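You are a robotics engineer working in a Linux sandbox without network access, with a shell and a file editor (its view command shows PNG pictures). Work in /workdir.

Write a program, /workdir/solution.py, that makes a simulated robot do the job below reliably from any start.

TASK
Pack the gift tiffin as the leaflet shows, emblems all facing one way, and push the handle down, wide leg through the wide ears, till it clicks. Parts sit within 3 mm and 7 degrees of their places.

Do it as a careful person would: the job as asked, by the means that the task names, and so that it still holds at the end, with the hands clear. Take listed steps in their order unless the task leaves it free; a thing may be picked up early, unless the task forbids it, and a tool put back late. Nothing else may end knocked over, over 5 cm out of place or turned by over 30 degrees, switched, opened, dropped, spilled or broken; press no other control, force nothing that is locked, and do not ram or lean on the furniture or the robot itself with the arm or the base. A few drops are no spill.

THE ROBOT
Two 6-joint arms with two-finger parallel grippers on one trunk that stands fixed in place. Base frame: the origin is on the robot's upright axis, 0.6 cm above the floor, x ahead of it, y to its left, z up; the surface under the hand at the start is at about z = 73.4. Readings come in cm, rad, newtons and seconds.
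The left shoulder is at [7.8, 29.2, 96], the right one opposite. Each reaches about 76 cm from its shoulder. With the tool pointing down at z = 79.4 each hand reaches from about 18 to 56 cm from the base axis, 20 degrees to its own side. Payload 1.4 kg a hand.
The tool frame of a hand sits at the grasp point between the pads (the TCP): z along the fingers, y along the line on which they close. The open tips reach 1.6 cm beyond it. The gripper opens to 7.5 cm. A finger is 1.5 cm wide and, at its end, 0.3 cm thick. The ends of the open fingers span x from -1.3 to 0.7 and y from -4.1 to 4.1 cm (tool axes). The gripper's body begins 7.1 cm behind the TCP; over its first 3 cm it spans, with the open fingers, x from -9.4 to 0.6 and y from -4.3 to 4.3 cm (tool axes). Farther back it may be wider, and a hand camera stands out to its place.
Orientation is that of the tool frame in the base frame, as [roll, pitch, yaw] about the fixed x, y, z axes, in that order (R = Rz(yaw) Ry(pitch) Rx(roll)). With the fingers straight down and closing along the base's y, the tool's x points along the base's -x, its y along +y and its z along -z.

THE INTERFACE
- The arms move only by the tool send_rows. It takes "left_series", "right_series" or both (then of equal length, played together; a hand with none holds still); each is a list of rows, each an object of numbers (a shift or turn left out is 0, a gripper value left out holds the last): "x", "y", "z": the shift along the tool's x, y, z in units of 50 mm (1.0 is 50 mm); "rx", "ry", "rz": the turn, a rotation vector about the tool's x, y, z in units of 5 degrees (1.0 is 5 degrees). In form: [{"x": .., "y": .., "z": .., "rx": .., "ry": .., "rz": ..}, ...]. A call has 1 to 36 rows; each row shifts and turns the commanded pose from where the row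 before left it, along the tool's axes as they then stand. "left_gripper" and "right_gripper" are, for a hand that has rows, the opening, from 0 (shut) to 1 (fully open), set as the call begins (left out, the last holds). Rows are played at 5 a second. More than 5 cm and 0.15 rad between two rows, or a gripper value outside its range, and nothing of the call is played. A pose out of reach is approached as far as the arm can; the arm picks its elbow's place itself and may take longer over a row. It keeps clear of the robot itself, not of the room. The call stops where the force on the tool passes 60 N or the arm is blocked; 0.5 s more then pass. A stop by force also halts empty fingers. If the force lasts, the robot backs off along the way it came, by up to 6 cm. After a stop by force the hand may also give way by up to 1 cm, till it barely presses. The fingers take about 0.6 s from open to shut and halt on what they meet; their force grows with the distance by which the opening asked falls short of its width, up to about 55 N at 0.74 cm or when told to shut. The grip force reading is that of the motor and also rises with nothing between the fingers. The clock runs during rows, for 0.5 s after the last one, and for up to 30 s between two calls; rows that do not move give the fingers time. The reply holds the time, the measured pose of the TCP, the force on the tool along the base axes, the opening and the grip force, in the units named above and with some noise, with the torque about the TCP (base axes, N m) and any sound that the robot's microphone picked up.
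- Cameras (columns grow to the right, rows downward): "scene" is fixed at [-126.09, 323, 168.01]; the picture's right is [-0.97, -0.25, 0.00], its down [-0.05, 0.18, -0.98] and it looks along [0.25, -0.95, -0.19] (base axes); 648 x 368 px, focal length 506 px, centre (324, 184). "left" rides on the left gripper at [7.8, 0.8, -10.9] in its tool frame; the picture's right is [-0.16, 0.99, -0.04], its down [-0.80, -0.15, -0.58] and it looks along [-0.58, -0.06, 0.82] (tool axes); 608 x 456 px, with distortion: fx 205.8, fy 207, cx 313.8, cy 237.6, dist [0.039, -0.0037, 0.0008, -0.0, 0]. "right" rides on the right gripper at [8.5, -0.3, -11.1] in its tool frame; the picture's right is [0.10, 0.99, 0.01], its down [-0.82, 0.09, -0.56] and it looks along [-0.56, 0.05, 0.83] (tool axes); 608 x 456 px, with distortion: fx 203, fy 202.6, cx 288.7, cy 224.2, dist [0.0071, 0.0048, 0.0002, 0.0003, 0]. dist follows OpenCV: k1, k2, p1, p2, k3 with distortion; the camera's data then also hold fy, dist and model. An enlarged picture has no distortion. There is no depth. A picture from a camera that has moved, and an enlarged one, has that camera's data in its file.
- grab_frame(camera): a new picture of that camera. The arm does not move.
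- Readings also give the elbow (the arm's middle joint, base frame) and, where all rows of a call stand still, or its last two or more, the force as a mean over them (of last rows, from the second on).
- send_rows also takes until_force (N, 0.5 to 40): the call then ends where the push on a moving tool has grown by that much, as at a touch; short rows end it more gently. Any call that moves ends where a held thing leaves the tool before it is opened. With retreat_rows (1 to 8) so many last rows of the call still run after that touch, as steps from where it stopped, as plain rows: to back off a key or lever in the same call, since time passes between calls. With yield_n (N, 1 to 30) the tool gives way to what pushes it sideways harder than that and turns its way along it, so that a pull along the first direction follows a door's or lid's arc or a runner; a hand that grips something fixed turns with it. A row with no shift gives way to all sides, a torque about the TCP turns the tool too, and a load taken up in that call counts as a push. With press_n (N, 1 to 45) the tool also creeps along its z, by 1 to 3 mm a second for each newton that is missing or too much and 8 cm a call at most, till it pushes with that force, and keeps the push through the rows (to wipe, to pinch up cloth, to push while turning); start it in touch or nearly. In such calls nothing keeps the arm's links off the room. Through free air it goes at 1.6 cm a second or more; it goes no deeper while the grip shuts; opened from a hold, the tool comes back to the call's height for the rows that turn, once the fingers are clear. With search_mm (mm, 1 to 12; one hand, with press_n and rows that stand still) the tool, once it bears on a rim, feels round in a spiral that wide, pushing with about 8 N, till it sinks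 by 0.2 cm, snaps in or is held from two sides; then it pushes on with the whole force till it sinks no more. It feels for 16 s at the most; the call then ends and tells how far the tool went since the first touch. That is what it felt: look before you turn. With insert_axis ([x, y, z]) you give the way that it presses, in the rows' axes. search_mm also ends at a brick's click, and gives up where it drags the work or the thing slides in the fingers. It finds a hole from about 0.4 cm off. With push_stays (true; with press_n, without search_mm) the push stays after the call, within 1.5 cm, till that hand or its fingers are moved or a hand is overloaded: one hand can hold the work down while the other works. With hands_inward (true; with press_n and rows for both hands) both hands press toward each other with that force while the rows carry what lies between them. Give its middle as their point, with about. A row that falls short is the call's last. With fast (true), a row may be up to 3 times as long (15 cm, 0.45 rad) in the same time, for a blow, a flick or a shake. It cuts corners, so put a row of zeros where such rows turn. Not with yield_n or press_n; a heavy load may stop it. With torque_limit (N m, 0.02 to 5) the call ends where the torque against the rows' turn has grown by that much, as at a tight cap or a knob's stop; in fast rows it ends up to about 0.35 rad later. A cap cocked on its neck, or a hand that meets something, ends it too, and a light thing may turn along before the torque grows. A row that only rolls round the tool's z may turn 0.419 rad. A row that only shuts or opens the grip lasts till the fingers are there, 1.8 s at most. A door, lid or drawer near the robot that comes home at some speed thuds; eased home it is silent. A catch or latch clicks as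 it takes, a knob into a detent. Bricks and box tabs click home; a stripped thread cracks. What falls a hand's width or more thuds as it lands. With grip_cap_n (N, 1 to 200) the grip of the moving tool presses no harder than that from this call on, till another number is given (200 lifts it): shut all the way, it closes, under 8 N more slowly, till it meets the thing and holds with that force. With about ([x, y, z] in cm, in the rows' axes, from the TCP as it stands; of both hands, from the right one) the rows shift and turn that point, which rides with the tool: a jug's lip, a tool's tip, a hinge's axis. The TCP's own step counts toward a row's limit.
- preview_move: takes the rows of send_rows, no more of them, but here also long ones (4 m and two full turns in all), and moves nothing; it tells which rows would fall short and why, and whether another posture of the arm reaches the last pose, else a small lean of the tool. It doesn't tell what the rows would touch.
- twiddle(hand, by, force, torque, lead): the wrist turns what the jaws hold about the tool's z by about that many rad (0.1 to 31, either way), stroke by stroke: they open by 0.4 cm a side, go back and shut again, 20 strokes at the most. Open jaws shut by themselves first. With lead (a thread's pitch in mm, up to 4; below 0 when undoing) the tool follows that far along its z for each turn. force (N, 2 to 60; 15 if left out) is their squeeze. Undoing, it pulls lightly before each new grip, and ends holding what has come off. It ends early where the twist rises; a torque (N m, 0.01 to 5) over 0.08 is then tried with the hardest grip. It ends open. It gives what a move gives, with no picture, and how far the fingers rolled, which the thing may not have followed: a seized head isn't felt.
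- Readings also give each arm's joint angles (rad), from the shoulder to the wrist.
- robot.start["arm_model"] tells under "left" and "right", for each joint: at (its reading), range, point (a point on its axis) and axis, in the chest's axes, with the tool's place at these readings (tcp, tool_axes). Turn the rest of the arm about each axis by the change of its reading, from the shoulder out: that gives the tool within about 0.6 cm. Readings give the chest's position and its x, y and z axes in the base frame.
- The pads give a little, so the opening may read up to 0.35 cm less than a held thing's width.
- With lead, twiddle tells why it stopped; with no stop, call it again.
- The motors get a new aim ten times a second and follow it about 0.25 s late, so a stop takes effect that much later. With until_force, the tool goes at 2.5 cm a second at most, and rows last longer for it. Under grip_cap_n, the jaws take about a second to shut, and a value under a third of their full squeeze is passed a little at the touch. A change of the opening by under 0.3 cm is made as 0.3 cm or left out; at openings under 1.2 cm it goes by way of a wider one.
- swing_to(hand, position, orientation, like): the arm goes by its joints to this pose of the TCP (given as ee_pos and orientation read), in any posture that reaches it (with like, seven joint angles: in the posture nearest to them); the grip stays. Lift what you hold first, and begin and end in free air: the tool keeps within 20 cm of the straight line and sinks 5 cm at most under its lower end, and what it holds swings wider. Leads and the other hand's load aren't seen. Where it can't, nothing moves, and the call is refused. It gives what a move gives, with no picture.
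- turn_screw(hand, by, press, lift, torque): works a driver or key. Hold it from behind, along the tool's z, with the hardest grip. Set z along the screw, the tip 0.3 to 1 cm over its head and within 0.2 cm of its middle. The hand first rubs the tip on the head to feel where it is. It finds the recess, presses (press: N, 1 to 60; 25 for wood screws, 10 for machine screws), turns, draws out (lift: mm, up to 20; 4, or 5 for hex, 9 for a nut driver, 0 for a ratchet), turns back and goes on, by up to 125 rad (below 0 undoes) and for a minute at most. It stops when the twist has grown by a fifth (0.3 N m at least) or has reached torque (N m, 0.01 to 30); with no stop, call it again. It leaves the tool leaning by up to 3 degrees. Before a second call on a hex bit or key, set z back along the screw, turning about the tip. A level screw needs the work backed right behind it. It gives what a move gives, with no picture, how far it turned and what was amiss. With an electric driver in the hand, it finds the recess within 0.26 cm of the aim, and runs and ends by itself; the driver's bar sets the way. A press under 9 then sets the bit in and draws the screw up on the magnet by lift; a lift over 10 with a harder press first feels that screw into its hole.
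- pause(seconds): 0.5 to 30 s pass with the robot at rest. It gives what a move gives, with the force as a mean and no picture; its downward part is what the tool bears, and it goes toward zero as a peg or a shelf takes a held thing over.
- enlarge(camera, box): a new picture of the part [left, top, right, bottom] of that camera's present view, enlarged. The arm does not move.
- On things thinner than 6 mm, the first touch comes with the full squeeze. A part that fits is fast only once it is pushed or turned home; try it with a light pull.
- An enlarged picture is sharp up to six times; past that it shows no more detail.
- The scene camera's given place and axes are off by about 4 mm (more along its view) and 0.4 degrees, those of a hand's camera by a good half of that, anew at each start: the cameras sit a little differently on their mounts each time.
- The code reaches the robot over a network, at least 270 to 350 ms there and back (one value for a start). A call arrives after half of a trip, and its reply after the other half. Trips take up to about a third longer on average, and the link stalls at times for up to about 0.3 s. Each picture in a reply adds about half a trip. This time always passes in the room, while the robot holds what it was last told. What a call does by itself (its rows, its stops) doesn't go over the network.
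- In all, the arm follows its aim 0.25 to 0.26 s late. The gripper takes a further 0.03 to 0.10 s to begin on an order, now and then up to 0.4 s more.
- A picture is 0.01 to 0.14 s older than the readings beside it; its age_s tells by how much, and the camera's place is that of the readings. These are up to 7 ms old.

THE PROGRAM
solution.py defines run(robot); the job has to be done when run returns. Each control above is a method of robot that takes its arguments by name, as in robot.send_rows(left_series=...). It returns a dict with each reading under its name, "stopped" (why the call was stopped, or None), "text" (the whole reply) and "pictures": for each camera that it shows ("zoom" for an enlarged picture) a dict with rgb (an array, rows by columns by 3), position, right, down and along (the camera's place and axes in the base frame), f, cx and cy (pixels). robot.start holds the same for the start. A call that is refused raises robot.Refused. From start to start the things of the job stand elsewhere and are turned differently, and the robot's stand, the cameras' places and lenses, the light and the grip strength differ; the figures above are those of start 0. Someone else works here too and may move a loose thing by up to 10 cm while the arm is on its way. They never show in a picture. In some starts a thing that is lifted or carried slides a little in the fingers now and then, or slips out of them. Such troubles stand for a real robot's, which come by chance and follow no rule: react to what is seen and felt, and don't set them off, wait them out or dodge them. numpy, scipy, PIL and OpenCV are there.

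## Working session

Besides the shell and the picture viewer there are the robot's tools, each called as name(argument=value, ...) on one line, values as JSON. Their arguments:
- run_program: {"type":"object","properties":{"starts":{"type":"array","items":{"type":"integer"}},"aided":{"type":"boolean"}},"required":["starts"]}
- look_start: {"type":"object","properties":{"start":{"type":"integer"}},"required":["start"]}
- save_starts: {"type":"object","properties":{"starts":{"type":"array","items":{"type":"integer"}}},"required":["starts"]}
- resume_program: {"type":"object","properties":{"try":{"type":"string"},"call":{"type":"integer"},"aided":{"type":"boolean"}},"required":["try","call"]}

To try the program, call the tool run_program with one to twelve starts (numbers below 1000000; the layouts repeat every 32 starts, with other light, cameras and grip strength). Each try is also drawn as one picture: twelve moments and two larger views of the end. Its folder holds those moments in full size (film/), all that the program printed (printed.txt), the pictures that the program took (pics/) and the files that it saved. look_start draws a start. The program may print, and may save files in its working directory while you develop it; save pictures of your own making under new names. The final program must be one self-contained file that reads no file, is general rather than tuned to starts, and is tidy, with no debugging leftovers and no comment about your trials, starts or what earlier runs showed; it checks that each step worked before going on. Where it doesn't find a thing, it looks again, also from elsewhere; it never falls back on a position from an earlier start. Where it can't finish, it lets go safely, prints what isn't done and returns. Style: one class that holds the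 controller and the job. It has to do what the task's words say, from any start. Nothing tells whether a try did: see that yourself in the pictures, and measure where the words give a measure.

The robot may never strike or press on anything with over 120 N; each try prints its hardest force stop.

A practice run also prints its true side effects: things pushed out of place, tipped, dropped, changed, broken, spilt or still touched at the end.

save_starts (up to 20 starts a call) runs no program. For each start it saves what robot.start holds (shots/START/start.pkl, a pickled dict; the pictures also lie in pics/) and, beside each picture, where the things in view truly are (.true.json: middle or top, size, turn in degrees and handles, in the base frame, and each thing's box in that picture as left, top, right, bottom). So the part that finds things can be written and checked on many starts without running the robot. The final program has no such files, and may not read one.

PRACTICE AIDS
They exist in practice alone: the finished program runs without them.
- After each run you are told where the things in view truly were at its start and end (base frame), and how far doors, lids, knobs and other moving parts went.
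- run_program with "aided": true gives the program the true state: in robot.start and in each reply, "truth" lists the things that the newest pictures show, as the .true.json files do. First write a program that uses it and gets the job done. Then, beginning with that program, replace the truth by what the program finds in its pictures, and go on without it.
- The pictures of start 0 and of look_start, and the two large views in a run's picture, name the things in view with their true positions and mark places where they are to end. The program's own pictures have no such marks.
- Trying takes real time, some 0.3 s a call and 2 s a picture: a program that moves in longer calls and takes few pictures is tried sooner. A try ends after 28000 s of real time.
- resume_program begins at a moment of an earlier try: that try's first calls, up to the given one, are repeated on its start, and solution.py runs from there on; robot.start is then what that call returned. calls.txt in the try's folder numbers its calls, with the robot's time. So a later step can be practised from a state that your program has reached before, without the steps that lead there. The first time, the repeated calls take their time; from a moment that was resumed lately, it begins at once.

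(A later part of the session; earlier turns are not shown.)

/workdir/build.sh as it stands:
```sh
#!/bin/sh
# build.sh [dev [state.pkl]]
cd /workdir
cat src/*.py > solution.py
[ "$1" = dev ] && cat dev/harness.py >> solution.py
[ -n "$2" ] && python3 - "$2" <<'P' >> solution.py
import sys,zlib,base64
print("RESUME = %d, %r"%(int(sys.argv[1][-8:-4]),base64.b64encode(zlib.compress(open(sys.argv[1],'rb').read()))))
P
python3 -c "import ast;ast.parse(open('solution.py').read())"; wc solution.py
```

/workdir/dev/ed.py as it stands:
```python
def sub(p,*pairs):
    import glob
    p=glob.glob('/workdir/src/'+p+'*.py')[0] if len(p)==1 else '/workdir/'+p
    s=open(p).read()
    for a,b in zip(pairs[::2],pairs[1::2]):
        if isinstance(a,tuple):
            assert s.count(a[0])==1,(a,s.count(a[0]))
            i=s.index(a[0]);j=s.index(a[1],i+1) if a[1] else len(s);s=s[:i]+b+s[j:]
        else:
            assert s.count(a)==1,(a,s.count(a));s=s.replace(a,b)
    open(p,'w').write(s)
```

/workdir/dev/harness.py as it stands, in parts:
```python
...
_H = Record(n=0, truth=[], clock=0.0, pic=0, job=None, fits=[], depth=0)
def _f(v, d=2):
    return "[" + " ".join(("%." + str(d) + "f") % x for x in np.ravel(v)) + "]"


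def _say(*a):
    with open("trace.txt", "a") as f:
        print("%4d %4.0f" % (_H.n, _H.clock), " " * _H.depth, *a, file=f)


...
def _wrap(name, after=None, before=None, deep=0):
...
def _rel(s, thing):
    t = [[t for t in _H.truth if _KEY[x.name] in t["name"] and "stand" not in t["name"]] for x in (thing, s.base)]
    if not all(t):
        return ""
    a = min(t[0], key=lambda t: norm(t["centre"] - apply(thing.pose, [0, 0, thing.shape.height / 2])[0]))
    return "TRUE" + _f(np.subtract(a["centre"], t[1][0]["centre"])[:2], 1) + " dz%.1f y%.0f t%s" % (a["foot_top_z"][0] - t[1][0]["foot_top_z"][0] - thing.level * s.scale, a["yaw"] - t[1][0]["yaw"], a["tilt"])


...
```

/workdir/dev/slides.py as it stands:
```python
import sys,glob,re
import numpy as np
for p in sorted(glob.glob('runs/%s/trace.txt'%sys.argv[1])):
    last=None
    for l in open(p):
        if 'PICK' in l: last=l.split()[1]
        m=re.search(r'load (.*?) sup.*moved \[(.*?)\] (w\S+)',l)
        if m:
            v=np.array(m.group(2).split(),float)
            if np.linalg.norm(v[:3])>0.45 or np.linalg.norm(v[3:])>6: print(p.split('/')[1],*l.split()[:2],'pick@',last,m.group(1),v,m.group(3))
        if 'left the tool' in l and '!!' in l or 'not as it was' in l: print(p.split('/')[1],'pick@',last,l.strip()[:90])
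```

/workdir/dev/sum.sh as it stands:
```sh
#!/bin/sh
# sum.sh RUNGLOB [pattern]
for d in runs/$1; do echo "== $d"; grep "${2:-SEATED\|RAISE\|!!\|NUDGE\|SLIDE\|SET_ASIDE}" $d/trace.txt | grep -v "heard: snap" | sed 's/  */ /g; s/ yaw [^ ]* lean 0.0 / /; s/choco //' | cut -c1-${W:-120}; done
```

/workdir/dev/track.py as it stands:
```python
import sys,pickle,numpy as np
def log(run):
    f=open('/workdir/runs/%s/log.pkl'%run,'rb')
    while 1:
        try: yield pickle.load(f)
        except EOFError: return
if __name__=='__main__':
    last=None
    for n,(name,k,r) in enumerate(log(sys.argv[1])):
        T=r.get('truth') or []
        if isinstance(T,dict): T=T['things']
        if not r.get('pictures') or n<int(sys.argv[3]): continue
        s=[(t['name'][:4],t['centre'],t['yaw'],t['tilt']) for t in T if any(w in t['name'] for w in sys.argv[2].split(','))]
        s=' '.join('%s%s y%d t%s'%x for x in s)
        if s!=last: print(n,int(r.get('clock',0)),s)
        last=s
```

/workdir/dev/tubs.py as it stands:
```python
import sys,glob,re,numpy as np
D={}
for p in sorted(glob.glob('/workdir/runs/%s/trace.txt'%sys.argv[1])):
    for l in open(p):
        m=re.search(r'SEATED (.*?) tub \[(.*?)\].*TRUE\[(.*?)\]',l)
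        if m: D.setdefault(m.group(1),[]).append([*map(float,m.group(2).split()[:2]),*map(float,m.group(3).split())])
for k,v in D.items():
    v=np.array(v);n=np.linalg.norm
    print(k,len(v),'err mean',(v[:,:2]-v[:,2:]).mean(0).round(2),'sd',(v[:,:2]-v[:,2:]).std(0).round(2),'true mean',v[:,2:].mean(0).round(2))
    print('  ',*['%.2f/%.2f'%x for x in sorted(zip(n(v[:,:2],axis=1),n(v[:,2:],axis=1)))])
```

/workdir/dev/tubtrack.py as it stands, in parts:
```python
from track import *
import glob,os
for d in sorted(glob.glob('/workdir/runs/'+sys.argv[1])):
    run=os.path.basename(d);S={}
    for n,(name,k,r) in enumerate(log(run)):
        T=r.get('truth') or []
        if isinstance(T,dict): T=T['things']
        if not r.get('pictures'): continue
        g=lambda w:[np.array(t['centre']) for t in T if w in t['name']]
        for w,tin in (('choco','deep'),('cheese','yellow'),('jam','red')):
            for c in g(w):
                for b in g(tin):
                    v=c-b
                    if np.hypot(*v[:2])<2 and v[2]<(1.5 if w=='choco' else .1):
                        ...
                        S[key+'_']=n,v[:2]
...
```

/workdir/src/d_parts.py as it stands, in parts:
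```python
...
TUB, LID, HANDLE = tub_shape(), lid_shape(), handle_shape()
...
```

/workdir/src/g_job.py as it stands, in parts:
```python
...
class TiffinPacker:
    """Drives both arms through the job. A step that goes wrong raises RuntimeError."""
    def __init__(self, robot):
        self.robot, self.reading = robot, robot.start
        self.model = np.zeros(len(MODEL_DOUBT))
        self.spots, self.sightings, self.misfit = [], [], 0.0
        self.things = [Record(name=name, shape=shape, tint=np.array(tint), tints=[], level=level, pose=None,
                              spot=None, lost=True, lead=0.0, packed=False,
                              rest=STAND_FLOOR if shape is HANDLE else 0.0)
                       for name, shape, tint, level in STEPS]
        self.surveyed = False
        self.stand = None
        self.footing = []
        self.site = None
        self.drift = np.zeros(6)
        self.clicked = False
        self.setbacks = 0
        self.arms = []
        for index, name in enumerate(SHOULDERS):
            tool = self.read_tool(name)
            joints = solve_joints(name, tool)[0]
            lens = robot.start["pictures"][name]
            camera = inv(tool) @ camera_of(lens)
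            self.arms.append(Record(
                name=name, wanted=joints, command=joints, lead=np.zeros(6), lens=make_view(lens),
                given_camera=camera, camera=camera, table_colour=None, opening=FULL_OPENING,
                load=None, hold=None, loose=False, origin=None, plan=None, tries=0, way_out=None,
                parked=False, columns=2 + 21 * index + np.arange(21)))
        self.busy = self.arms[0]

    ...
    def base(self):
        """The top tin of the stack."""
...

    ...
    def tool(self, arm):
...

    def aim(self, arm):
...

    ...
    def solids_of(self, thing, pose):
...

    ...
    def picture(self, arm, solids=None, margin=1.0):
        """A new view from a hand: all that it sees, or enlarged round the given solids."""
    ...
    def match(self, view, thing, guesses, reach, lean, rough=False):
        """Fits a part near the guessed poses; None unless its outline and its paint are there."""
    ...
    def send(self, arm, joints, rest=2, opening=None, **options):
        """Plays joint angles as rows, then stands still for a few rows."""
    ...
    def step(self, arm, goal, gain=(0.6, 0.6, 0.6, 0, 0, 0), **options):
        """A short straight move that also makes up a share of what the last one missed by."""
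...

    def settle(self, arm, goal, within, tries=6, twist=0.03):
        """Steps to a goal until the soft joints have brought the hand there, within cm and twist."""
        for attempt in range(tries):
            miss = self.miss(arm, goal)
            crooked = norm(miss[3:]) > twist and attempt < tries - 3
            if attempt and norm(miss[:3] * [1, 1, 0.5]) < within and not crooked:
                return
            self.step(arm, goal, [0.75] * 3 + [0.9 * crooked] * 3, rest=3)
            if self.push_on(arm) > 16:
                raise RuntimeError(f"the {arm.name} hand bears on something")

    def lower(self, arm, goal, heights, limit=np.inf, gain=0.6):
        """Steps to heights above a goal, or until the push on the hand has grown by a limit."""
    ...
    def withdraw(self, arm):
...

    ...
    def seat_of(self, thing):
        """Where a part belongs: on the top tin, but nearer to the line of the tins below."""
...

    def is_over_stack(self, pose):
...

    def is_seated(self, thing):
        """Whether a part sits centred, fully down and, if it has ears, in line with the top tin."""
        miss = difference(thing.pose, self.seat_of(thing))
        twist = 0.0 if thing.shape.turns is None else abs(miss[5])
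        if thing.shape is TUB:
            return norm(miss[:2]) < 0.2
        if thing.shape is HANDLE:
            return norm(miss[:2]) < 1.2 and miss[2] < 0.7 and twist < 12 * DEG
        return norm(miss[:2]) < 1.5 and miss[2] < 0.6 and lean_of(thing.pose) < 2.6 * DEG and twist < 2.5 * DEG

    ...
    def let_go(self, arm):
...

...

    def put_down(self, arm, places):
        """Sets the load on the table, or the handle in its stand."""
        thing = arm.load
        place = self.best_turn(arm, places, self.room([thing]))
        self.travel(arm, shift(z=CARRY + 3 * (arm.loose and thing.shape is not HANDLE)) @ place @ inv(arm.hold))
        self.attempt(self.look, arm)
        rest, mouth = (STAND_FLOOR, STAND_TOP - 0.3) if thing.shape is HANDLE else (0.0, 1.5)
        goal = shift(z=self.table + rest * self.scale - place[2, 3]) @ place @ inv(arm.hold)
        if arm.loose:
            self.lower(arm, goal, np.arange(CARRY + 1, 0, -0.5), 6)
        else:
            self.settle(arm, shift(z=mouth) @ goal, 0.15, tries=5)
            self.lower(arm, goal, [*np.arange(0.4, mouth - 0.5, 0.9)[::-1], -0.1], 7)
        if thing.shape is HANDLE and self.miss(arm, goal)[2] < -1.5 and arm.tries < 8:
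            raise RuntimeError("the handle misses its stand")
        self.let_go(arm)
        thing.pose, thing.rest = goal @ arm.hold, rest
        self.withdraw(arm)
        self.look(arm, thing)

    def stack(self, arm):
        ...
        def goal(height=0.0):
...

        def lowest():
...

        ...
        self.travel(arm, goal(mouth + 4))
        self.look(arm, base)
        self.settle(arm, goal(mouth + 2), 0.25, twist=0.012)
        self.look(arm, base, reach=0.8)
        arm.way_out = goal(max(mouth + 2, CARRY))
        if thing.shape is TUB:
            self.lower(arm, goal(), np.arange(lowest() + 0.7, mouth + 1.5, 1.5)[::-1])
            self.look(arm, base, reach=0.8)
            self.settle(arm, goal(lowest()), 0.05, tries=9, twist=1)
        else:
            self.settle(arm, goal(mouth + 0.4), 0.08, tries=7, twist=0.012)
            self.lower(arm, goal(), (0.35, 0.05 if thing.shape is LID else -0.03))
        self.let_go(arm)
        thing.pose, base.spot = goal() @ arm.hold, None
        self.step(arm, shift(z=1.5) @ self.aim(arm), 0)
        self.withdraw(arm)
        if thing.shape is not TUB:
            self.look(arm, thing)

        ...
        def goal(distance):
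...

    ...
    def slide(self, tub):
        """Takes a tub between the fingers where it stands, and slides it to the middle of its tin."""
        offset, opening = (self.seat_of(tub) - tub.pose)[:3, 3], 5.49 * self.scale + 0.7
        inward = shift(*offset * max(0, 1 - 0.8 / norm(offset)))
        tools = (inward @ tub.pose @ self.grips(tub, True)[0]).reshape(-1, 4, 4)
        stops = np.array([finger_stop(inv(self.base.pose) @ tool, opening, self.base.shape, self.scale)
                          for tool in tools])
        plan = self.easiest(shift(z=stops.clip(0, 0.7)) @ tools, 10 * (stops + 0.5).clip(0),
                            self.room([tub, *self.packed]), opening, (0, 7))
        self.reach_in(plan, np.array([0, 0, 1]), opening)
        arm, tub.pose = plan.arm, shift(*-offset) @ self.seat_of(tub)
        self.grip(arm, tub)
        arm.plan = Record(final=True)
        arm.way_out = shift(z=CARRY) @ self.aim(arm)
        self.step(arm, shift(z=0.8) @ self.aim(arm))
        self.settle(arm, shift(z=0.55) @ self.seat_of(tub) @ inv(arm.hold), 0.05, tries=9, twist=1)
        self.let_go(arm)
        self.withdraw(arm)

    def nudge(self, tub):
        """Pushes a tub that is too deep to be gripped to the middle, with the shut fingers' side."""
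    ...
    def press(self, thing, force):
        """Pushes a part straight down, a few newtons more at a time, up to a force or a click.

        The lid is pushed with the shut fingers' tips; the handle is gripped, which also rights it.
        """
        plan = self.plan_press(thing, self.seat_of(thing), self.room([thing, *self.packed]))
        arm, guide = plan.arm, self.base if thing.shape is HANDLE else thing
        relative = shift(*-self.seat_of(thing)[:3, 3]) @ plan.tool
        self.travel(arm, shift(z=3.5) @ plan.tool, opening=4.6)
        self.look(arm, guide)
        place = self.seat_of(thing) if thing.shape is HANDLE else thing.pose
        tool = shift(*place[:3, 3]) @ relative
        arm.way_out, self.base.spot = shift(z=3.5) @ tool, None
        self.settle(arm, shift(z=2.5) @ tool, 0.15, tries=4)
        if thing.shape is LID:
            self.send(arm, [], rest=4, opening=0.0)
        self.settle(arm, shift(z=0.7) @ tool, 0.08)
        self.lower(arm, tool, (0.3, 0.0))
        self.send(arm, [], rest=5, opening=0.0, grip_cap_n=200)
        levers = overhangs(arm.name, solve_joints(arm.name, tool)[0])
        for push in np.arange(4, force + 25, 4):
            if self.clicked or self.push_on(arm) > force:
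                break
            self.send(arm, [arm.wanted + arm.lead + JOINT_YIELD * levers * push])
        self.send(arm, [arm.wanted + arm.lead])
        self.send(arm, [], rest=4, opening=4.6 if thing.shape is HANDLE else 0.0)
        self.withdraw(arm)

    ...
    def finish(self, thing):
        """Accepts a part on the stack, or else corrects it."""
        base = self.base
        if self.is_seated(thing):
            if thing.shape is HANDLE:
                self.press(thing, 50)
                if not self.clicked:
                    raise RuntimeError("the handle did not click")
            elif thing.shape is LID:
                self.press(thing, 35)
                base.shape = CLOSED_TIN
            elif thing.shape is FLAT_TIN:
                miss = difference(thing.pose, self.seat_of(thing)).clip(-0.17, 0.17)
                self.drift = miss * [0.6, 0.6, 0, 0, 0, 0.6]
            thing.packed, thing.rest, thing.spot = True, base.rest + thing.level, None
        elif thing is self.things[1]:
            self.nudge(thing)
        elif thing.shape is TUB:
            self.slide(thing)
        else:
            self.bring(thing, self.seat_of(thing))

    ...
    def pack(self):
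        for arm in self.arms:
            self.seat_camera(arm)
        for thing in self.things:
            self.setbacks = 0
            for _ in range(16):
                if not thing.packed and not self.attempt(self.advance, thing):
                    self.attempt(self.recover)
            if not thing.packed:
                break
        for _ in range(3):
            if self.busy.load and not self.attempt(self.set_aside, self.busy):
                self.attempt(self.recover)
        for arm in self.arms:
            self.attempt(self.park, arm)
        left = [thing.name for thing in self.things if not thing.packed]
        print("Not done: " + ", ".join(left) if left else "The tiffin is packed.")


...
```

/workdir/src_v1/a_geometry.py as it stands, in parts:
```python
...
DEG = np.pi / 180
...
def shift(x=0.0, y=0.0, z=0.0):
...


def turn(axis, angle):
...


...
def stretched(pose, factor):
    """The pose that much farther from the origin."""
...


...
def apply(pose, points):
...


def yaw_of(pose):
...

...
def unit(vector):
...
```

```bash
cd /workdir/dev && python3 - <<'E'
from ed import sub
sub('g','''        for attempt in range(tries):
            miss = self.miss(arm, goal)
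            crooked''','''        miss = np.zeros(6)
        for attempt in range(tries):
            miss, before = self.miss(arm, goal), miss
            crooked''','''            self.step(arm, goal, [0.75] * 3 + [0.9 * crooked] * 3, rest=3)
''','''            overshot = attempt > 1 and miss[:3] @ unit(before[:3]) < -0.12
            self.step(arm, goal, [0.35 if overshot else 0.75] * 3 + [0.9 * crooked] * 3, rest=3)
''','self.settle(arm, goal(lowest()), 0.05, tries=9, twist=1)','self.settle(arm, goal(lowest()), 0.05, tries=12, twist=1)',
'inv(arm.hold), 0.05, tries=9, twist=1)','inv(arm.hold), 0.05, tries=12, twist=1)',
'return norm(miss[:2]) < 0.2\n','return norm(miss[:2]) < min(0.16 + 0.02 * thing.corrections, 0.25)\n',
'spot=None, lost=True, lead=0.0, packed=False,','spot=None, lost=True, lead=0.0, corrections=0, packed=False,',
'''        elif thing is self.things[1]:
            self.nudge(thing)
        elif thing.shape is TUB:
            self.slide(thing)
''','''        elif thing.shape is TUB:
            thing.corrections += 1
            (self.nudge if thing is self.things[1] else self.slide)(thing)
''','''        self.send(arm, [arm.wanted + arm.lead])
''','''        self.send(arm, np.linspace(arm.command, arm.wanted + arm.lead, 6)[1:])
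''')
E
cd ..; grep -B14 -A3 "SEATED lid" runs/024_start18/trace.txt | sed 's/  */ /g; s/mf [^E]*//; s/lead [0-9]* //' | cut -c1-150;  grep -B9 "SEATED lid" runs/024_start2[03]/trace.txt -h | sed 's/  */ /g; s/mf [^E]*//; s/lead [0-9]* //' | cut -c1-150; cd dev;  python3 track.py 024_start18 deep,red,jam,lid 240 | head -8 | cut -c1-170
```

```text
 261 598 . [0.15 -0.20 0.09 -0.50 -0.50 0.16] z95.3 F [-3 5 -2] w2.00
 262 599 . [0.04 -0.06 0.24 -0.37 -0.02 0.11] z95.3 F [2 -1 -1] w2.00
 262 599 settled in 3 [0.04 -0.06 0.24 -0.37 -0.02 0.11] F [2 -1 -1]
 263 599 load lid sup 0.85 sh 0.79 [39.91 -6.60 91.72] y-64.8 l0.3 moved [-0.00 -0.00 0.00 0.00 0.00 -0.00] w2.00 ERR[0.61 0.10 -0.04] tilt 1
 263 599 see l red tin sup 0.88 sh 0.60 #19 [39.92 -6.64 85.19] y-54.7 l0.0 ERR[0.62 -0.04 -0.33] dyaw 0.3
 264 602 . [0.01 0.06 -0.26 -0.06 0.23 0.24] z93.7 F [2 -1 2] w2.00
 265 604 . [-0.01 0.02 -0.01 -0.06 0.23 0.13] z93.7 F [1 -1 3] w2.00
 265 604 settled in 2 [-0.01 0.02 -0.01 -0.06 0.23 0.13] F [1 -1 3]
 266 606 . [0.01 0.03 -0.06 -0.05 0.23 0.13] z93.1 F [2 -0 2] w2.00
 267 607 . [-0.12 0.10 -0.17 0.22 0.52 0.10] z92.8 F [3 -3 7] w2.00
 267 607 LET_GO
 269 611 . [-0.36 0.29 0.10 0.76 0.95 0.10] z94.3 F [4 -4 2] w3.20
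 270 614 . [-0.35 0.29 -0.08 0.95 1.16 0.07] z98.8 F [-6 8 -5] w3.20
 271 614 see l lid sup 0.98 sh 1.00 #20 [39.97 -6.61 89.63] y-64.7 l0.5 ERR[0.65 0.09 -0.22] tilt 1
 271 614 SEATED lid [0.02 0.05 0.22] yaw -10.0 lean 0.5 TRUE[0.0 -0.1] dz0.1 y68 t1
 271 614 PICK handle right cost 2.4 tilt 52 to [39.95 -6.66 79.63] y-54.7 l0.0
 274 636 went r [44.7 4.8 94.2] q [0.98 0.63 -0.11 0.43 -0.66 -0.93] miss [0.0 0.2 0.0 0.0 0.0 0.8]
 275 636 see r handle sup 0.97 sh 0.93 #6 [50.42 5.31 74.87] y-87.3 l1.8 ERR[0.87 -0.20 -0.46] dyaw -0.3 tilt 2
 274 624 . [0.01 0.03 -0.51 0.22 0.05 0.08] z94.4 F [0 2 2] w2.01
 275 626 . [-0.02 -0.01 -0.06 0.22 0.04 0.08] z94.4 F [-2 1 1] w2.01
 275 626 settled in 2 [-0.02 -0.01 -0.06 0.22 0.04 0.08] F [-2 1 1]
 276 627 . [0.01 -0.02 -0.01 0.22 0.05 0.08] z93.8 F [1 -1 2] w2.01
 277 629 . [-0.04 0.07 -0.21 0.48 0.27 0.05] z93.5 F [2 -2 6] w2.01
 277 629 LET_GO
 279 632 . [-0.37 0.41 0.02 1.40 1.06 -0.04] z95.0 F [3 -3 1] w3.22
 280 635 . [-0.31 0.37 -0.12 1.20 0.93 -0.04] z99.5 F [-5 8 -4] w3.22
 281 635 see l lid sup 0.99 sh 1.00 #18 [34.10 -10.38 90.30] y-45.1 l1.2 ERR[-0.72 0.04 -0.14] tilt 2
 281 635 SEATED lid [0.13 0.13 0.14] yaw 30.0 lean 1.2 TRUE[0.0 0.0] dz0.0 y-49 t2
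--
 319 693 . [-0.03 0.11 -0.14 0.07 0.06 -0.20] z94.3 F [-5 6 -2] w2.10
 320 694 . [0.04 -0.00 0.07 -0.08 -0.02 -0.23] z94.3 F [2 -3 2] w2.10
 320 694 settled in 4 [0.04 -0.00 0.07 -0.08 -0.02 -0.23] F [2 -3 2]
 321 696 . [-0.01 -0.06 0.01 -0.01 -0.01 -0.32] z93.6 F [-3 1 -0] w2.10
 322 697 . [-0.02 -0.08 -0.14 -0.01 -0.01 -0.32] z93.3 F [1 -1 2] w2.10
 322 697 LET_GO
 324 700 . [-0.32 0.32 0.01 0.59 0.61 -0.35] z94.8 F [-2 2 -3] w3.30
 325 703 . [-0.34 0.33 -0.09 0.72 0.53 -0.26] z99.3 F [-3 5 -4] w3.30
 326 703 see l lid sup 1.00 sh 1.00 #21 [35.47 -7.46 89.95] y-79.8 l0.9 ERR[-0.22 -0.19 0.18] tilt 1
 326 703 SEATED lid [0.03 -0.08 0.25] yaw -30.1 lean 0.9 TRUE[0.0 0.0] dz0.1 y43 t1
244 0 deep[39.3, -6.4, 78.1] y-55 t0 red [39.3, -6.6, 87.9] y-55 t0 jam [39.4, -6.6, 87.8] y173 t0 tiff[44.2, 41.7, 75.8] y78 t0
257 0 deep[39.3, -6.4, 78.1] y-55 t0 red [39.3, -6.6, 87.9] y-55 t0 jam [39.4, -6.6, 87.8] y173 t0 tiff[44.2, 41.6, 81.7] y78 t0
259 0 deep[39.3, -6.4, 78.1] y-55 t0 red [39.3, -6.6, 87.9] y-55 t0 jam [39.4, -6.6, 87.8] y173 t0 tiff[39.4, -6.9, 95.9] y13 t0
263 0 deep[39.3, -6.4, 78.1] y-55 t0 red [39.3, -6.6, 87.9] y-55 t0 jam [39.4, -6.6, 87.8] y173 t0 tiff[39.3, -6.7, 93.3] y13 t1
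271 0 deep[39.3, -6.5, 78.1] y-55 t0 red [39.3, -6.6, 87.9] y-55 t0 jam [39.6, -6.8, 87.8] y173 t0 tiff[39.3, -6.7, 91.4] y13 t1
311 0 deep[39.3, -6.5, 78.1] y-55 t0 red [39.3, -6.6, 87.9] y-55 t0 jam [39.6, -6.7, 87.8] y173 t0 tiff[39.4, -6.6, 91.4] y13 t1
```

```bash
cd /workdir && grep "thud\|left the tool" runs/0[12]*/trace.txt | cut -c1-150; cd dev; python3 - <<'E'
from ed import sub
sub('g','self.lower(arm, goal(), (0.35, 0.05 if thing.shape is LID else -0.03))','self.lower(arm, goal(), [0.35] if thing.shape is LID else [0.35, -0.03])',
'''        for _ in range(3):
            if self.busy.load and not self.attempt(self.set_aside, self.busy):
                self.attempt(self.recover)
''','''        for release in (self.set_aside, self.set_aside, self.set_down_here):
            if self.busy.load and not self.attempt(release, self.busy):
                self.attempt(self.recover)
''','''    def put_down(self, arm, places):''','''    def set_down_here(self, arm):
        """Lowers the load till it bears on something, and lets go."""
        arm.way_out = self.aim(arm)
        self.lower(arm, self.aim(arm), -np.arange(0.5, 35, 0.5), 6)
        self.let_go(arm)
        self.withdraw(arm)

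    def put_down(self, arm, places):''')
E
cd ..; ./build.sh dev
```

```text
runs/022_start6/trace.txt: 225  496    !! heard: thud
runs/022_start6/trace.txt: 225  496    !! stopped in row 7 (left hand): the held thing left the tool; the commanded pose is now the measured one
runs/022_start6/trace.txt: 225  496    RAISE in send the left hand stopped: stopped in row 7 (left hand): the held thing left the tool; the commanded 
runs/022_start6/trace.txt: 256  576   !! heard: thud, thud, thud
runs/024_start20/trace.txt: 317  719    !! heard: thud
 1918 11657 98306 solution.py
```

run_program(starts=[25,26,28,29,31,20,18,16], aided=true)

```text
start 25: the program ran to its end; ended at 671 s after 312 calls; force stops 0; side effects: none; picture: runs/031_start25/film.png
truly, at the start (base frame, cm): deep tiffin tin middle [52.5, 20.5, 77.5], turned 169.0 degrees; choco cookie tub middle [34.8, 1.4, 75.3], turned 177.0 degrees; choco cookie tub middle [46.8, 6.6, 75.3], turned -70.0 degrees; yellow tiffin tin middle [60.4, 42.0, 76.2], turned 150.0 degrees; cheese cookie tub middle [53.3, 1.0, 75.3], turned -67.0 degrees; red tiffin tin middle [36.1, 17.7, 76.2], turned -146.0 degrees; jam cookie tub middle [31.8, -7.4, 75.3], turned -86.0 degrees; tiffin lid middle [47.0, 41.5, 75.2], turned 2.0 degrees; tiffin handle middle [46.1, -12.0, 83.0], turned -104.0 degrees; handle stand middle [46.4, -12.1, 75.8], turned -104.0 degrees
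truly, at the end (base frame, cm): deep tiffin tin middle [45.7, 28.1, 77.5], turned -123.0 degrees; choco cookie tub middle [45.7, 28.2, 75.8], turned -139.0 degrees; choco cookie tub middle [45.8, 28.1, 78.9], turned -46.0 degrees; yellow tiffin tin middle [45.6, 28.1, 83.1], turned -123.0 degrees; cheese cookie tub middle [45.6, 28.1, 83.0], turned -14.0 degrees; red tiffin tin middle [45.7, 28.2, 87.4], turned -123.0 degrees; jam cookie tub middle [45.8, 28.3, 87.3], turned -35.0 degrees; tiffin lid middle [45.7, 28.3, 90.7], turned -10.0 degrees; tiffin handle middle [45.7, 28.1, 87.4], turned -124.0 degrees
FOUND dee[52 20]169/35 fir[35 1] sec[47 6] yel[60 42]150/32 che[53 1] red[36 17]-145/48 jam[32 -8] lid[47 41] han[46 -12]-103/110 calls 33 mf 39/20
The tiffin is packed.

start 26: the program ran to its end; ended at 682 s after 333 calls; force stops 0; side effects: none; picture: runs/031_start26/film.png
truly, at the start (base frame, cm): deep tiffin tin middle [43.5, 18.6, 78.5], turned -176.0 degrees; choco cookie tub middle [28.2, 7.8, 76.1], turned -45.0 degrees; choco cookie tub middle [28.6, 30.7, 76.1], turned -151.0 degrees; yellow tiffin tin middle [39.9, 44.8, 77.1], turned -36.0 degrees; cheese cookie tub middle [37.4, -6.8, 76.1], turned 128.0 degrees; red tiffin tin middle [26.8, 64.1, 77.1], turned -136.0 degrees; jam cookie tub middle [27.4, 19.0, 76.1], turned -99.0 degrees; tiffin lid middle [19.5, 49.2, 76.1], turned -19.0 degrees; tiffin handle middle [50.4, 0.2, 84.2], turned -55.0 degrees; handle stand middle [50.6, 0.4, 76.7], turned -55.0 degrees
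truly, at the end (base frame, cm): deep tiffin tin middle [39.2, 22.5, 78.5], turned -63.0 degrees; choco cookie tub middle [39.2, 22.7, 79.9], turned -2.0 degrees; choco cookie tub middle [39.1, 22.7, 76.7], turned -118.0 degrees; yellow tiffin tin middle [39.2, 22.6, 84.3], turned -64.0 degrees; cheese cookie tub middle [39.2, 22.6, 84.2], turned 161.0 degrees; red tiffin tin middle [39.2, 22.7, 88.8], turned -63.0 degrees; jam cookie tub middle [39.2, 22.6, 88.7], turned -36.0 degrees; tiffin lid middle [39.2, 22.6, 92.3], turned -46.0 degrees; tiffin handle middle [39.2, 22.6, 88.8], turned -64.0 degrees; leaflet middle [61.7, 63.6, 87.4], turned -78.0 degrees
FOUND dee[44 19]-174/9 fir[29 31] sec[29 8] yel[40 45]-36/41 che[38 -6] red[27 64]-136/41 jam[28 19] lid[20 49] han[51 1]-55/99 calls 39 mf 41/20
The tiffin is packed.

start 28: the program ran to its end; ended at 668 s after 339 calls; force stops 0; side effects: none; picture: runs/031_start28/film.png
truly, at the start (base frame, cm): deep tiffin tin middle [52.8, 36.9, 78.3], turned -20.0 degrees; choco cookie tub middle [38.2, 2.6, 76.1], turned 148.0 degrees; choco cookie tub middle [28.6, -9.5, 76.1], turned -7.0 degrees; yellow tiffin tin middle [52.1, 55.2, 76.9], turned -77.0 degrees; cheese cookie tub middle [53.1, 24.2, 76.1], turned -10.0 degrees; red tiffin tin middle [35.5, 64.7, 76.9], turned 63.0 degrees; jam cookie tub middle [43.2, -11.3, 76.1], turned 125.0 degrees; tiffin lid middle [33.1, 50.2, 76.0], turned -159.0 degrees; tiffin handle middle [57.3, 4.0, 83.6], turned -86.0 degrees; handle stand middle [57.6, 4.0, 76.6], turned -86.0 degrees
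truly, at the end (base frame, cm): deep tiffin tin middle [38.0, 15.8, 78.3], turned -65.0 degrees; choco cookie tub middle [38.0, 15.8, 76.6], turned 165.0 degrees; choco cookie tub middle [38.1, 15.8, 79.6], turned 31.0 degrees; yellow tiffin tin middle [38.0, 15.8, 83.8], turned -65.0 degrees; cheese cookie tub middle [37.9, 15.8, 83.7], turned -33.0 degrees; red tiffin tin middle [38.0, 15.9, 87.9], turned -66.0 degrees; jam cookie tub middle [38.0, 15.9, 87.8], turned 153.0 degrees; tiffin lid middle [38.0, 15.9, 91.2], turned 137.0 degrees; tiffin handle middle [38.0, 15.8, 88.0], turned -66.0 degrees
FOUND dee[53 37]-20/28 fir[38 3] sec[29 -9] yel[52 56]-77/39 che[53 25] red[35 65]63/41 jam[43 -11] lid[33 51] han[58 4]-85/74 calls 37 mf 32/20
Trouble: the red tin is not where it was
The tiffin is packed.

start 29: the program ran to its end; ended at 703 s after 343 calls; force stops 0; side effects: none; picture: runs/031_start29/film.png
truly, at the start (base frame, cm): deep tiffin tin middle [56.0, 33.4, 78.0], turned -166.0 degrees; choco cookie tub middle [31.4, 27.7, 75.7], turned -179.0 degrees; choco cookie tub middle [42.6, 26.8, 75.7], turned -124.0 degrees; yellow tiffin tin middle [42.7, 43.6, 76.6], turned 161.0 degrees; cheese cookie tub middle [41.3, 14.5, 75.7], turned -170.0 degrees; red tiffin tin middle [39.6, 63.1, 76.6], turned -15.0 degrees; jam cookie tub middle [40.3, 4.8, 75.7], turned -60.0 degrees; tiffin lid middle [26.3, 62.8, 75.7], turned 10.0 degrees; tiffin handle middle [63.6, 8.4, 83.5], turned -73.0 degrees
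truly, at the end (base frame, cm): deep tiffin tin middle [28.2, 49.3, 78.0], turned -19.0 degrees; choco cookie tub middle [28.2, 49.2, 79.4], turned -90.0 degrees; choco cookie tub middle [28.2, 49.4, 76.2], turned -64.0 degrees; yellow tiffin tin middle [28.3, 49.3, 83.7], turned -19.0 degrees; cheese cookie tub middle [28.3, 49.3, 83.6], turned -101.0 degrees; red tiffin tin middle [28.2, 49.3, 88.0], turned -19.0 degrees; jam cookie tub middle [28.4, 49.2, 87.9], turned 20.0 degrees; tiffin lid middle [28.2, 49.2, 91.3], turned 1.0 degrees; tiffin handle middle [28.2, 49.3, 88.0], turned -20.0 degrees; leaflet middle [63.4, 70.2, 87.2], turned -82.0 degrees
FOUND dee[56 33]18/1 fir[43 26] sec[32 27] yel[43 43]161/34 che[41 14] red[40 63]-16/45 jam[40 4] lid[27 62] han[64 8]-73/110 calls 41 mf 38/21
Trouble: the deep tin stands otherwise than planned for
The tiffin is packed.

start 31: the program ran to its end; ended at 817 s after 406 calls; force stops 0; side effects: none; picture: runs/031_start31/film.png
truly, at the start (base frame, cm): deep tiffin tin middle [42.4, 20.5, 77.0], turned -137.0 degrees; choco cookie tub middle [34.7, 32.0, 74.7], turned 25.0 degrees; choco cookie tub middle [55.6, 20.8, 74.7], turned 152.0 degrees; yellow tiffin tin middle [29.6, 46.1, 75.6], turned 50.0 degrees; cheese cookie tub middle [45.0, 6.1, 74.7], turned -75.0 degrees; red tiffin tin middle [42.9, 65.3, 75.6], turned -110.0 degrees; jam cookie tub middle [52.3, -7.8, 74.7], turned -127.0 degrees; tiffin lid middle [48.0, 39.4, 74.7], turned -50.0 degrees; tiffin handle middle [67.5, 10.7, 82.4], turned -99.0 degrees
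truly, at the end (base frame, cm): deep tiffin tin middle [42.4, 20.5, 77.0], turned -137.0 degrees; choco cookie tub middle [42.5, 20.7, 75.2], turned 10.0 degrees; choco cookie tub middle [42.3, 20.7, 78.3], turned 149.0 degrees; yellow tiffin tin middle [42.3, 20.5, 82.6], turned -137.0 degrees; cheese cookie tub middle [42.4, 20.4, 82.5], turned -69.0 degrees; red tiffin tin middle [42.3, 20.5, 86.8], turned -137.0 degrees; jam cookie tub middle [42.4, 20.4, 86.8], turned -111.0 degrees; tiffin lid middle [42.3, 20.4, 90.2], turned -77.0 degrees; tiffin handle middle [42.4, 20.5, 86.9], turned -137.0 degrees; leaflet middle [63.8, 63.6, 85.8], turned -73.0 degrees
FOUND dee[41 20]-137/51 fir[34 32] sec[54 20] yel[29 46]50/43 che[44 6] red[42 65]-110/33 jam[51 -8] lid[47 39] han[66 10]-100/108 calls 36 mf 40/19
The tiffin is packed.

start 20: the program ran to its end; ended at 981 s after 445 calls; force stops 0; side effects: none; picture: runs/031_start20/film.png
truly, at the start (base frame, cm): deep tiffin tin middle [34.7, -10.4, 78.7], turned -76.0 degrees; choco cookie tub middle [42.2, 10.4, 76.4], turned 6.0 degrees; choco cookie tub middle [33.5, -33.1, 76.4], turned 78.0 degrees; yellow tiffin tin middle [56.9, 35.5, 77.3], turned -26.0 degrees; cheese cookie tub middle [44.0, -34.3, 76.4], turned -154.0 degrees; red tiffin tin middle [39.5, 41.6, 77.3], turned 107.0 degrees; jam cookie tub middle [56.3, 6.1, 76.4], turned -169.0 degrees; tiffin lid middle [37.6, 22.6, 76.4], turned -82.0 degrees; tiffin handle middle [63.1, -21.2, 84.1], turned -121.0 degrees; handle stand middle [62.8, -21.1, 76.9], turned -121.0 degrees
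truly, at the end (base frame, cm): deep tiffin tin middle [35.6, -2.0, 78.7], turned -76.0 degrees; choco cookie tub middle [35.5, -1.9, 76.9], turned -10.0 degrees; yellow tiffin tin middle [35.5, -2.0, 84.3], turned -76.0 degrees; cheese cookie tub middle [35.5, -2.1, 84.2], turned -105.0 degrees; red tiffin tin middle [35.5, -2.1, 88.5], turned -76.0 degrees; jam cookie tub middle [35.6, -2.0, 88.5], turned 179.0 degrees; tiffin lid middle [35.5, -2.1, 91.9], turned -115.0 degrees; tiffin handle middle [35.6, -2.0, 88.6], turned -76.0 degrees
FOUND dee[34 -10]-76/48 fir[42 10] sec[33 -33] yel[57 36]-27/35 che[43 -35] red[39 42]106/43 jam[56 6] lid[37 23] han[63 -22]-122/47 calls 39 mf 24/16
Trouble: the yellow tin is not where it was
The tiffin is packed.

start 18: the program ran to its end; ended at 782 s after 356 calls; force stops 0; side effects: none; picture: runs/031_start18/film.png
truly, at the start (base frame, cm): deep tiffin tin middle [67.5, 22.9, 78.1], turned -71.0 degrees; choco cookie tub middle [40.0, 5.5, 75.9], turned -50.0 degrees; choco cookie tub middle [37.9, -15.9, 75.9], turned 68.0 degrees; yellow tiffin tin middle [42.2, 55.6, 76.8], turned 132.0 degrees; cheese cookie tub middle [58.6, 20.6, 75.9], turned -90.0 degrees; red tiffin tin middle [59.3, 38.0, 76.8], turned 104.0 degrees; jam cookie tub middle [49.4, -12.1, 75.9], turned 159.0 degrees; tiffin lid middle [44.2, 41.7, 75.8], turned 78.0 degrees; tiffin handle middle [49.3, 5.5, 83.5], turned -87.0 degrees; handle stand middle [49.6, 5.5, 76.4], turned -87.0 degrees
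truly, at the end (base frame, cm): deep tiffin tin middle [38.4, -5.2, 78.1], turned -82.0 degrees; choco cookie tub middle [38.5, -5.2, 76.4], turned -101.0 degrees; yellow tiffin tin middle [38.4, -5.2, 83.7], turned -83.0 degrees; red tiffin tin middle [38.4, -5.3, 87.9], turned -83.0 degrees; jam cookie tub middle [38.4, -5.5, 87.8], turned 177.0 degrees; tiffin lid middle [38.4, -5.3, 91.2], turned 16.0 degrees; tiffin handle middle [38.4, -5.2, 87.9], turned -83.0 degrees
FOUND dee[68 23]-70/29 fir[40 6] sec[38 -16] yel[42 56]132/49 che[59 21] red[60 38]104/51 jam[50 -12] lid[45 42] han[50 6]-87/72 calls 36 mf 30/20
The tiffin is packed.

start 16: the program ran to its end; ended at 720 s after 359 calls; force stops 0; side effects: none; picture: runs/031_start16/film.png
truly, at the start (base frame, cm): deep tiffin tin middle [54.4, 26.3, 77.2], turned 11.0 degrees; choco cookie tub middle [31.2, 21.8, 74.9], turned -174.0 degrees; choco cookie tub middle [66.0, 15.1, 74.9], turned 125.0 degrees; yellow tiffin tin middle [51.7, 45.2, 75.8], turned -58.0 degrees; cheese cookie tub middle [44.6, -8.4, 74.9], turned 24.0 degrees; red tiffin tin middle [28.7, 34.6, 75.8], turned -22.0 degrees; jam cookie tub middle [30.6, 14.0, 74.9], turned -74.0 degrees; tiffin lid middle [35.5, 57.7, 74.9], turned 39.0 degrees; tiffin handle middle [48.3, 4.2, 82.6], turned -58.0 degrees; handle stand middle [48.6, 4.4, 75.4], turned -58.0 degrees
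truly, at the end (base frame, cm): deep tiffin tin middle [41.3, 27.5, 77.2], turned -33.0 degrees; choco cookie tub middle [41.3, 27.4, 75.4], turned -115.0 degrees; choco cookie tub middle [41.5, 27.4, 78.5], turned 133.0 degrees; yellow tiffin tin middle [41.3, 27.4, 82.8], turned -34.0 degrees; cheese cookie tub middle [41.1, 27.4, 82.7], turned 53.0 degrees; red tiffin tin middle [41.2, 27.4, 87.1], turned -34.0 degrees; jam cookie tub middle [41.1, 27.4, 87.0], turned -46.0 degrees; tiffin lid middle [41.1, 27.4, 90.5], turned -12.0 degrees; tiffin handle middle [41.3, 27.5, 87.1], turned -33.0 degrees
FOUND dee[55 26]11/39 fir[32 22] sec[67 15] yel[52 45]-58/36 che[45 -8] red[30 34]-22/54 jam[32 14] lid[36 57] han[49 5]-57/113 calls 35 mf 36/19
Trouble: the deep tin is not where it was
The tiffin is packed.
```

```bash
cd /workdir && dev/sum.sh "031*" "UNSEATED\|RAISE\|!!\|SET_ASIDE\|NOT \|SEATED jam"; python3 dev/tubs.py "031*"; python3 dev/slides.py "031*"; cd dev; python3 tubtrack.py "031*"
```

```text
== runs/031_start16
 12 8 NOT l handle sup 0.42 sh 0.90 lead 14
 13 8 NOT l handle sup 0.47 sh 1.00 lead 9
 14 8 NOT l handle sup 0.40 sh 1.00 lead 0
 38 88 NOT l deep tin sup 0.11 sh 0.91 lead 7
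 38 88 RAISE in look the deep tin is not where it was 
 254 520 SEATED jam tub [-0.05 -0.01 0.00] TRUE[-0.1 0.1] dz-0.0 y-12 t0
== runs/031_start18
 9 10 NOT l jam tub sup 0.41 sh 1.00
 10 10 NOT l deep tin sup 0.88 sh 0.60 lead 6
 115 253 UNSEATED second tub [-0.32 -0.25 0.00] TRUE[-0.3 -0.2] dz0.0 y130 t0
 241 550 SEATED jam tub [-0.02 -0.14 0.00] TRUE[-0.1 -0.2] dz-0.0 y260 t0
== runs/031_start20
 6 9 NOT l first tub sup 0.64 sh 1.00
 7 9 NOT l first tub sup 0.23 sh 1.00
 13 15 NOT l jam tub sup 0.47 sh 1.00
 14 15 NOT l jam tub sup 0.34 sh 1.00
 23 37 NOT l jam tub sup 0.31 sh 1.00
 34 54 NOT r jam tub sup 0.42 sh 1.00
 143 318 NOT l yellow tin sup 0.13 sh 0.88 lead 1
 143 318 RAISE in look the yellow tin is not where it was 
 214 464 UNSEATED cheese tub [-0.20 -0.13 0.00] TRUE[-0.2 -0.1] dz-0.0 y-29 t0
 284 634 UNSEATED jam tub [0.20 -0.06 0.00] TRUE[0.2 0.0] dz0.0 y255 t0
 306 687 UNSEATED jam tub [0.26 -0.17 0.00] TRUE[0.2 -0.1] dz0.0 y254 t0
 327 737 SEATED jam tub [0.12 0.08 0.00] TRUE[0.1 0.1] dz0.0 y255 t0
== runs/031_start25
 210 468 SEATED jam tub [0.07 0.05 0.00] TRUE[0.2 0.1] dz-0.0 y87 t0
== runs/031_start26
 14 8 NOT l handle sup 0.43 sh 1.00 lead 28
 15 8 NOT l handle sup 0.45 sh 1.00 lead 15
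 16 8 NOT l handle sup 0.43 sh 1.00 lead 17
 219 459 SEATED jam tub [0.00 0.03 0.00] TRUE[0.0 0.1] dz0.0 y28 t0
== runs/031_start28
 9 7 NOT l jam tub sup 0.36 sh 1.00
 10 7 NOT l jam tub sup 0.40 sh 1.00
 11 7 NOT l jam tub sup 0.38 sh 1.00
 13 7 NOT l red tin sup 0.85 sh 0.55 lead 5
 174 358 NOT l red tin sup 0.13 sh 0.95 lead 2
 174 358 RAISE in look the red tin is not where it was 
 233 471 SEATED jam tub [0.00 0.10 0.00] TRUE[0.0 0.1] dz-0.0 y219 t0
== runs/031_start29
 11 9 NOT l yellow tin sup 0.92 sh 0.57 lead 19
 12 9 NOT l yellow tin sup 0.92 sh 0.56 lead 20
 14 9 NOT l red tin sup 0.91 sh 0.56 lead 16
 15 9 NOT l red tin sup 0.91 sh 0.56 lead 17
 16 9 NOT l lid sup 0.72 sh 0.63
 17 9 NOT l lid sup 0.68 sh 0.64
 44 94 RAISE in pick the deep tin stands otherwise than planned for 
 237 502 SEATED jam tub [0.12 0.00 0.00] TRUE[0.2 -0.1] dz0.0 y39 t0
== runs/031_start31
 17 24 NOT l lid sup 0.69 sh 1.00
 18 24 NOT l handle sup 0.64 sh 1.00 lead 4
 68 136 UNSEATED first tub [-0.07 0.29 0.00] TRUE[0.0 0.3] dz0.1 y148 t0
 115 226 UNSEATED second tub [0.19 -0.17 0.00] TRUE[0.2 -0.2] dz0.1 y286 t0
 139 270 UNSEATED second tub [-0.12 -0.14 0.00] TRUE[-0.1 -0.1] dz0.1 y286 t0
 158 312 UNSEATED second tub [0.07 0.21 0.00] TRUE[0.1 0.2] dz0.1 y286 t0
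 173 345 UNSEATED second tub [0.13 0.18 0.00] TRUE[0.2 0.2] dz0.1 y286 t0
 305 627 SEATED jam tub [-0.01 -0.08 0.00] TRUE[0.1 -0.1] dz0.1 y26 t0
first choco 9 err mean [-0.   -0.03] sd [0.05 0.05] true mean [-0.03  0.09]
   0.04/0.00 0.05/0.10 0.06/0.10 0.11/0.10 0.12/0.14 0.12/0.10 0.13/0.20 0.14/0.14 0.30/0.30
second choco 13 err mean [-0.01 -0.  ] sd [0.04 0.04] true mean [ 0.02 -0.01]
   0.02/0.10 0.02/0.00 0.09/0.10 0.10/0.10 0.13/0.10 0.13/0.10 0.15/0.10 0.18/0.14 0.21/0.22 0.22/0.22 0.22/0.28 0.25/0.28 0.41/0.36
cheese 9 err mean [0. 0.] sd [0.04 0.05] true mean [-0.07 -0.03]
   0.06/0.00 0.06/0.00 0.06/0.10 0.06/0.10 0.08/0.10 0.09/0.14 0.11/0.00 0.13/0.10 0.24/0.22
jam 10 err mean [-0.01 -0.02] sd [0.07 0.06] true mean [0.08 0.  ]
   0.03/0.10 0.05/0.14 0.08/0.14 0.09/0.22 0.10/0.10 0.12/0.22 0.14/0.22 0.14/0.14 0.21/0.20 0.31/0.22
031_start16 179 372 pick@ 344 cheese tub [ 0.34  0.02  0.55 -0.17  1.16  0.09] w5.28
031_start16 207 432 pick@ 402 red tin [ 0.38  0.08  0.66 -1.09  1.32  0.73] w0.40
031_start18 101 227 pick@ 206 second choco tub [-0.42  0.09  0.46 -0.6  -0.27  0.22] w5.04
031_start20 117 256 pick@ 214 second choco tub [ 0.06  0.02  0.69  0.15 -0.25 -0.05] w5.27
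031_start20 401 892 pick@ 845 handle [-0.08 -1.38  1.38  7.55 -0.31  0.13] w1.86
031_start26 155 321 pick@ 292 cheese tub [ 0.13  0.09  0.54  0.24 -0.73 -0.09] w5.52
031_start31 228 472 pick@ 443 cheese tub [ 0.06  0.06  0.57  0.21 -1.66 -0.07] w5.28
031_start16
    choco2:84(0.1 0.1) 339(0.2 -0.1)>341(0.2 -0.1)
031_start18
    choco2:82(-0.1 -0.1) 115(-0.3 -0.2) 134(0.0 -0.1)>339(0.0 -0.1)
031_start20
    choco2:85(0.0 -0.1) 137(0.0 0.1)>430(0.0 0.2)
031_start25
031_start26
    choco1:92(-0.1 -0.1) 315(0.0 0.1)>318(0.0 0.1)
031_start28
031_start29
    choco2:87(0.0 0.1) 123(0.0 -0.1)>327(0.0 -0.1)
    jam:237(0.2 -0.1)>327(0.2 -0.1)
031_start31
    choco2:59(0.0 0.2) 115(0.2 -0.2) 139(-0.1 -0.1) 158(0.1 0.2) 191(-0.1 0.2)>393(-0.1 0.1)
    choco1:68(0.0 0.3)>393(0.1 0.2)
```

```bash
cd /workdir && ls runs/031_start31/state_0* | head -8 | tr '\n' ' '; cat > dev/x_tub.py <<'E'

def _peek(s, arm, tub, tag, z):
    view = s.picture(arm, s.solids_of(s.base, s.base.pose) + s.solids_of(tub, tub.pose), 0.8)
    seat, height = s.seat_of(tub), TUB.ring[1] * s.scale
    fit = s.match(view, tub, [shift(z=z) @ seat], 1.0, 0.03)
    if fit is None:
        return _say("PEEK", tag, "none")
    P = view.camera @ stretched(fit.pose, s.scale)
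    top = apply(P, [0, 0, height])[0]
    ray, excess = top - view.camera[:3, 3], top[2] - seat[2, 3] - height - z
    T = s.tool(arm)
    R = turn(Z, -yaw_of(T))[:2, :2]
    _say("PEEK", tag, "world", _f((top - ray * excess / ray[2] - seat[:3, 3])[:2]), "tool", _f(R @ (top - ray * excess / ray[2] - seat[:3, 3])[:2]), "free", _f(R @ (top - seat[:3, 3])[:2]), "ex %.2f" % excess,
         "tilt", _f(R @ P[:2, 2] / DEG, 1), "believed", _f(R @ (tub.pose - seat)[:2, 3]), "z %.2f sup %.2f" % (z, fit.support), _rel(s, tub)[:22])
_wrap("grip", None, lambda s, arm, t: t.shape is TUB and s.is_over_stack(t.pose) and _peek(s, arm, t, "a", 0))
_wrap("let_go", lambda s, r, arm: _H.t.shape is TUB and s.is_over_stack(_H.t.pose) and _peek(s, arm, _H.t, "c", 0),
      lambda s, arm: (setattr(_H, "t", arm.load), _H.t.shape is TUB and s.is_over_stack(_H.t.pose) and _peek(s, arm, _H.t, "b", (arm.load.pose - s.seat_of(arm.load))[2, 3])))
_is = TiffinPacker.is_seated
def _never(s, t):
    r = _is(s, t)
    if t.corrections >= NSLIDES:
        raise SystemExit
    return r and t.shape is not TUB
TiffinPacker.is_seated = _never
NSLIDES = 5
E
./build.sh dev runs/031_start31/state_0090.pkl 2>&1 | tail -1
```

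```text
runs/031_start31/state_0002.pkl runs/031_start31/state_0036.pkl runs/031_start31/state_0066.pkl runs/031_start31/state_0088.pkl runs/031_start31/state_0090.pkl runs/031_start31/state_0113.pkl runs/031_start31/state_0137.pkl runs/031_start31/state_0156.pkl   1919  11661 126991 solution.py
```

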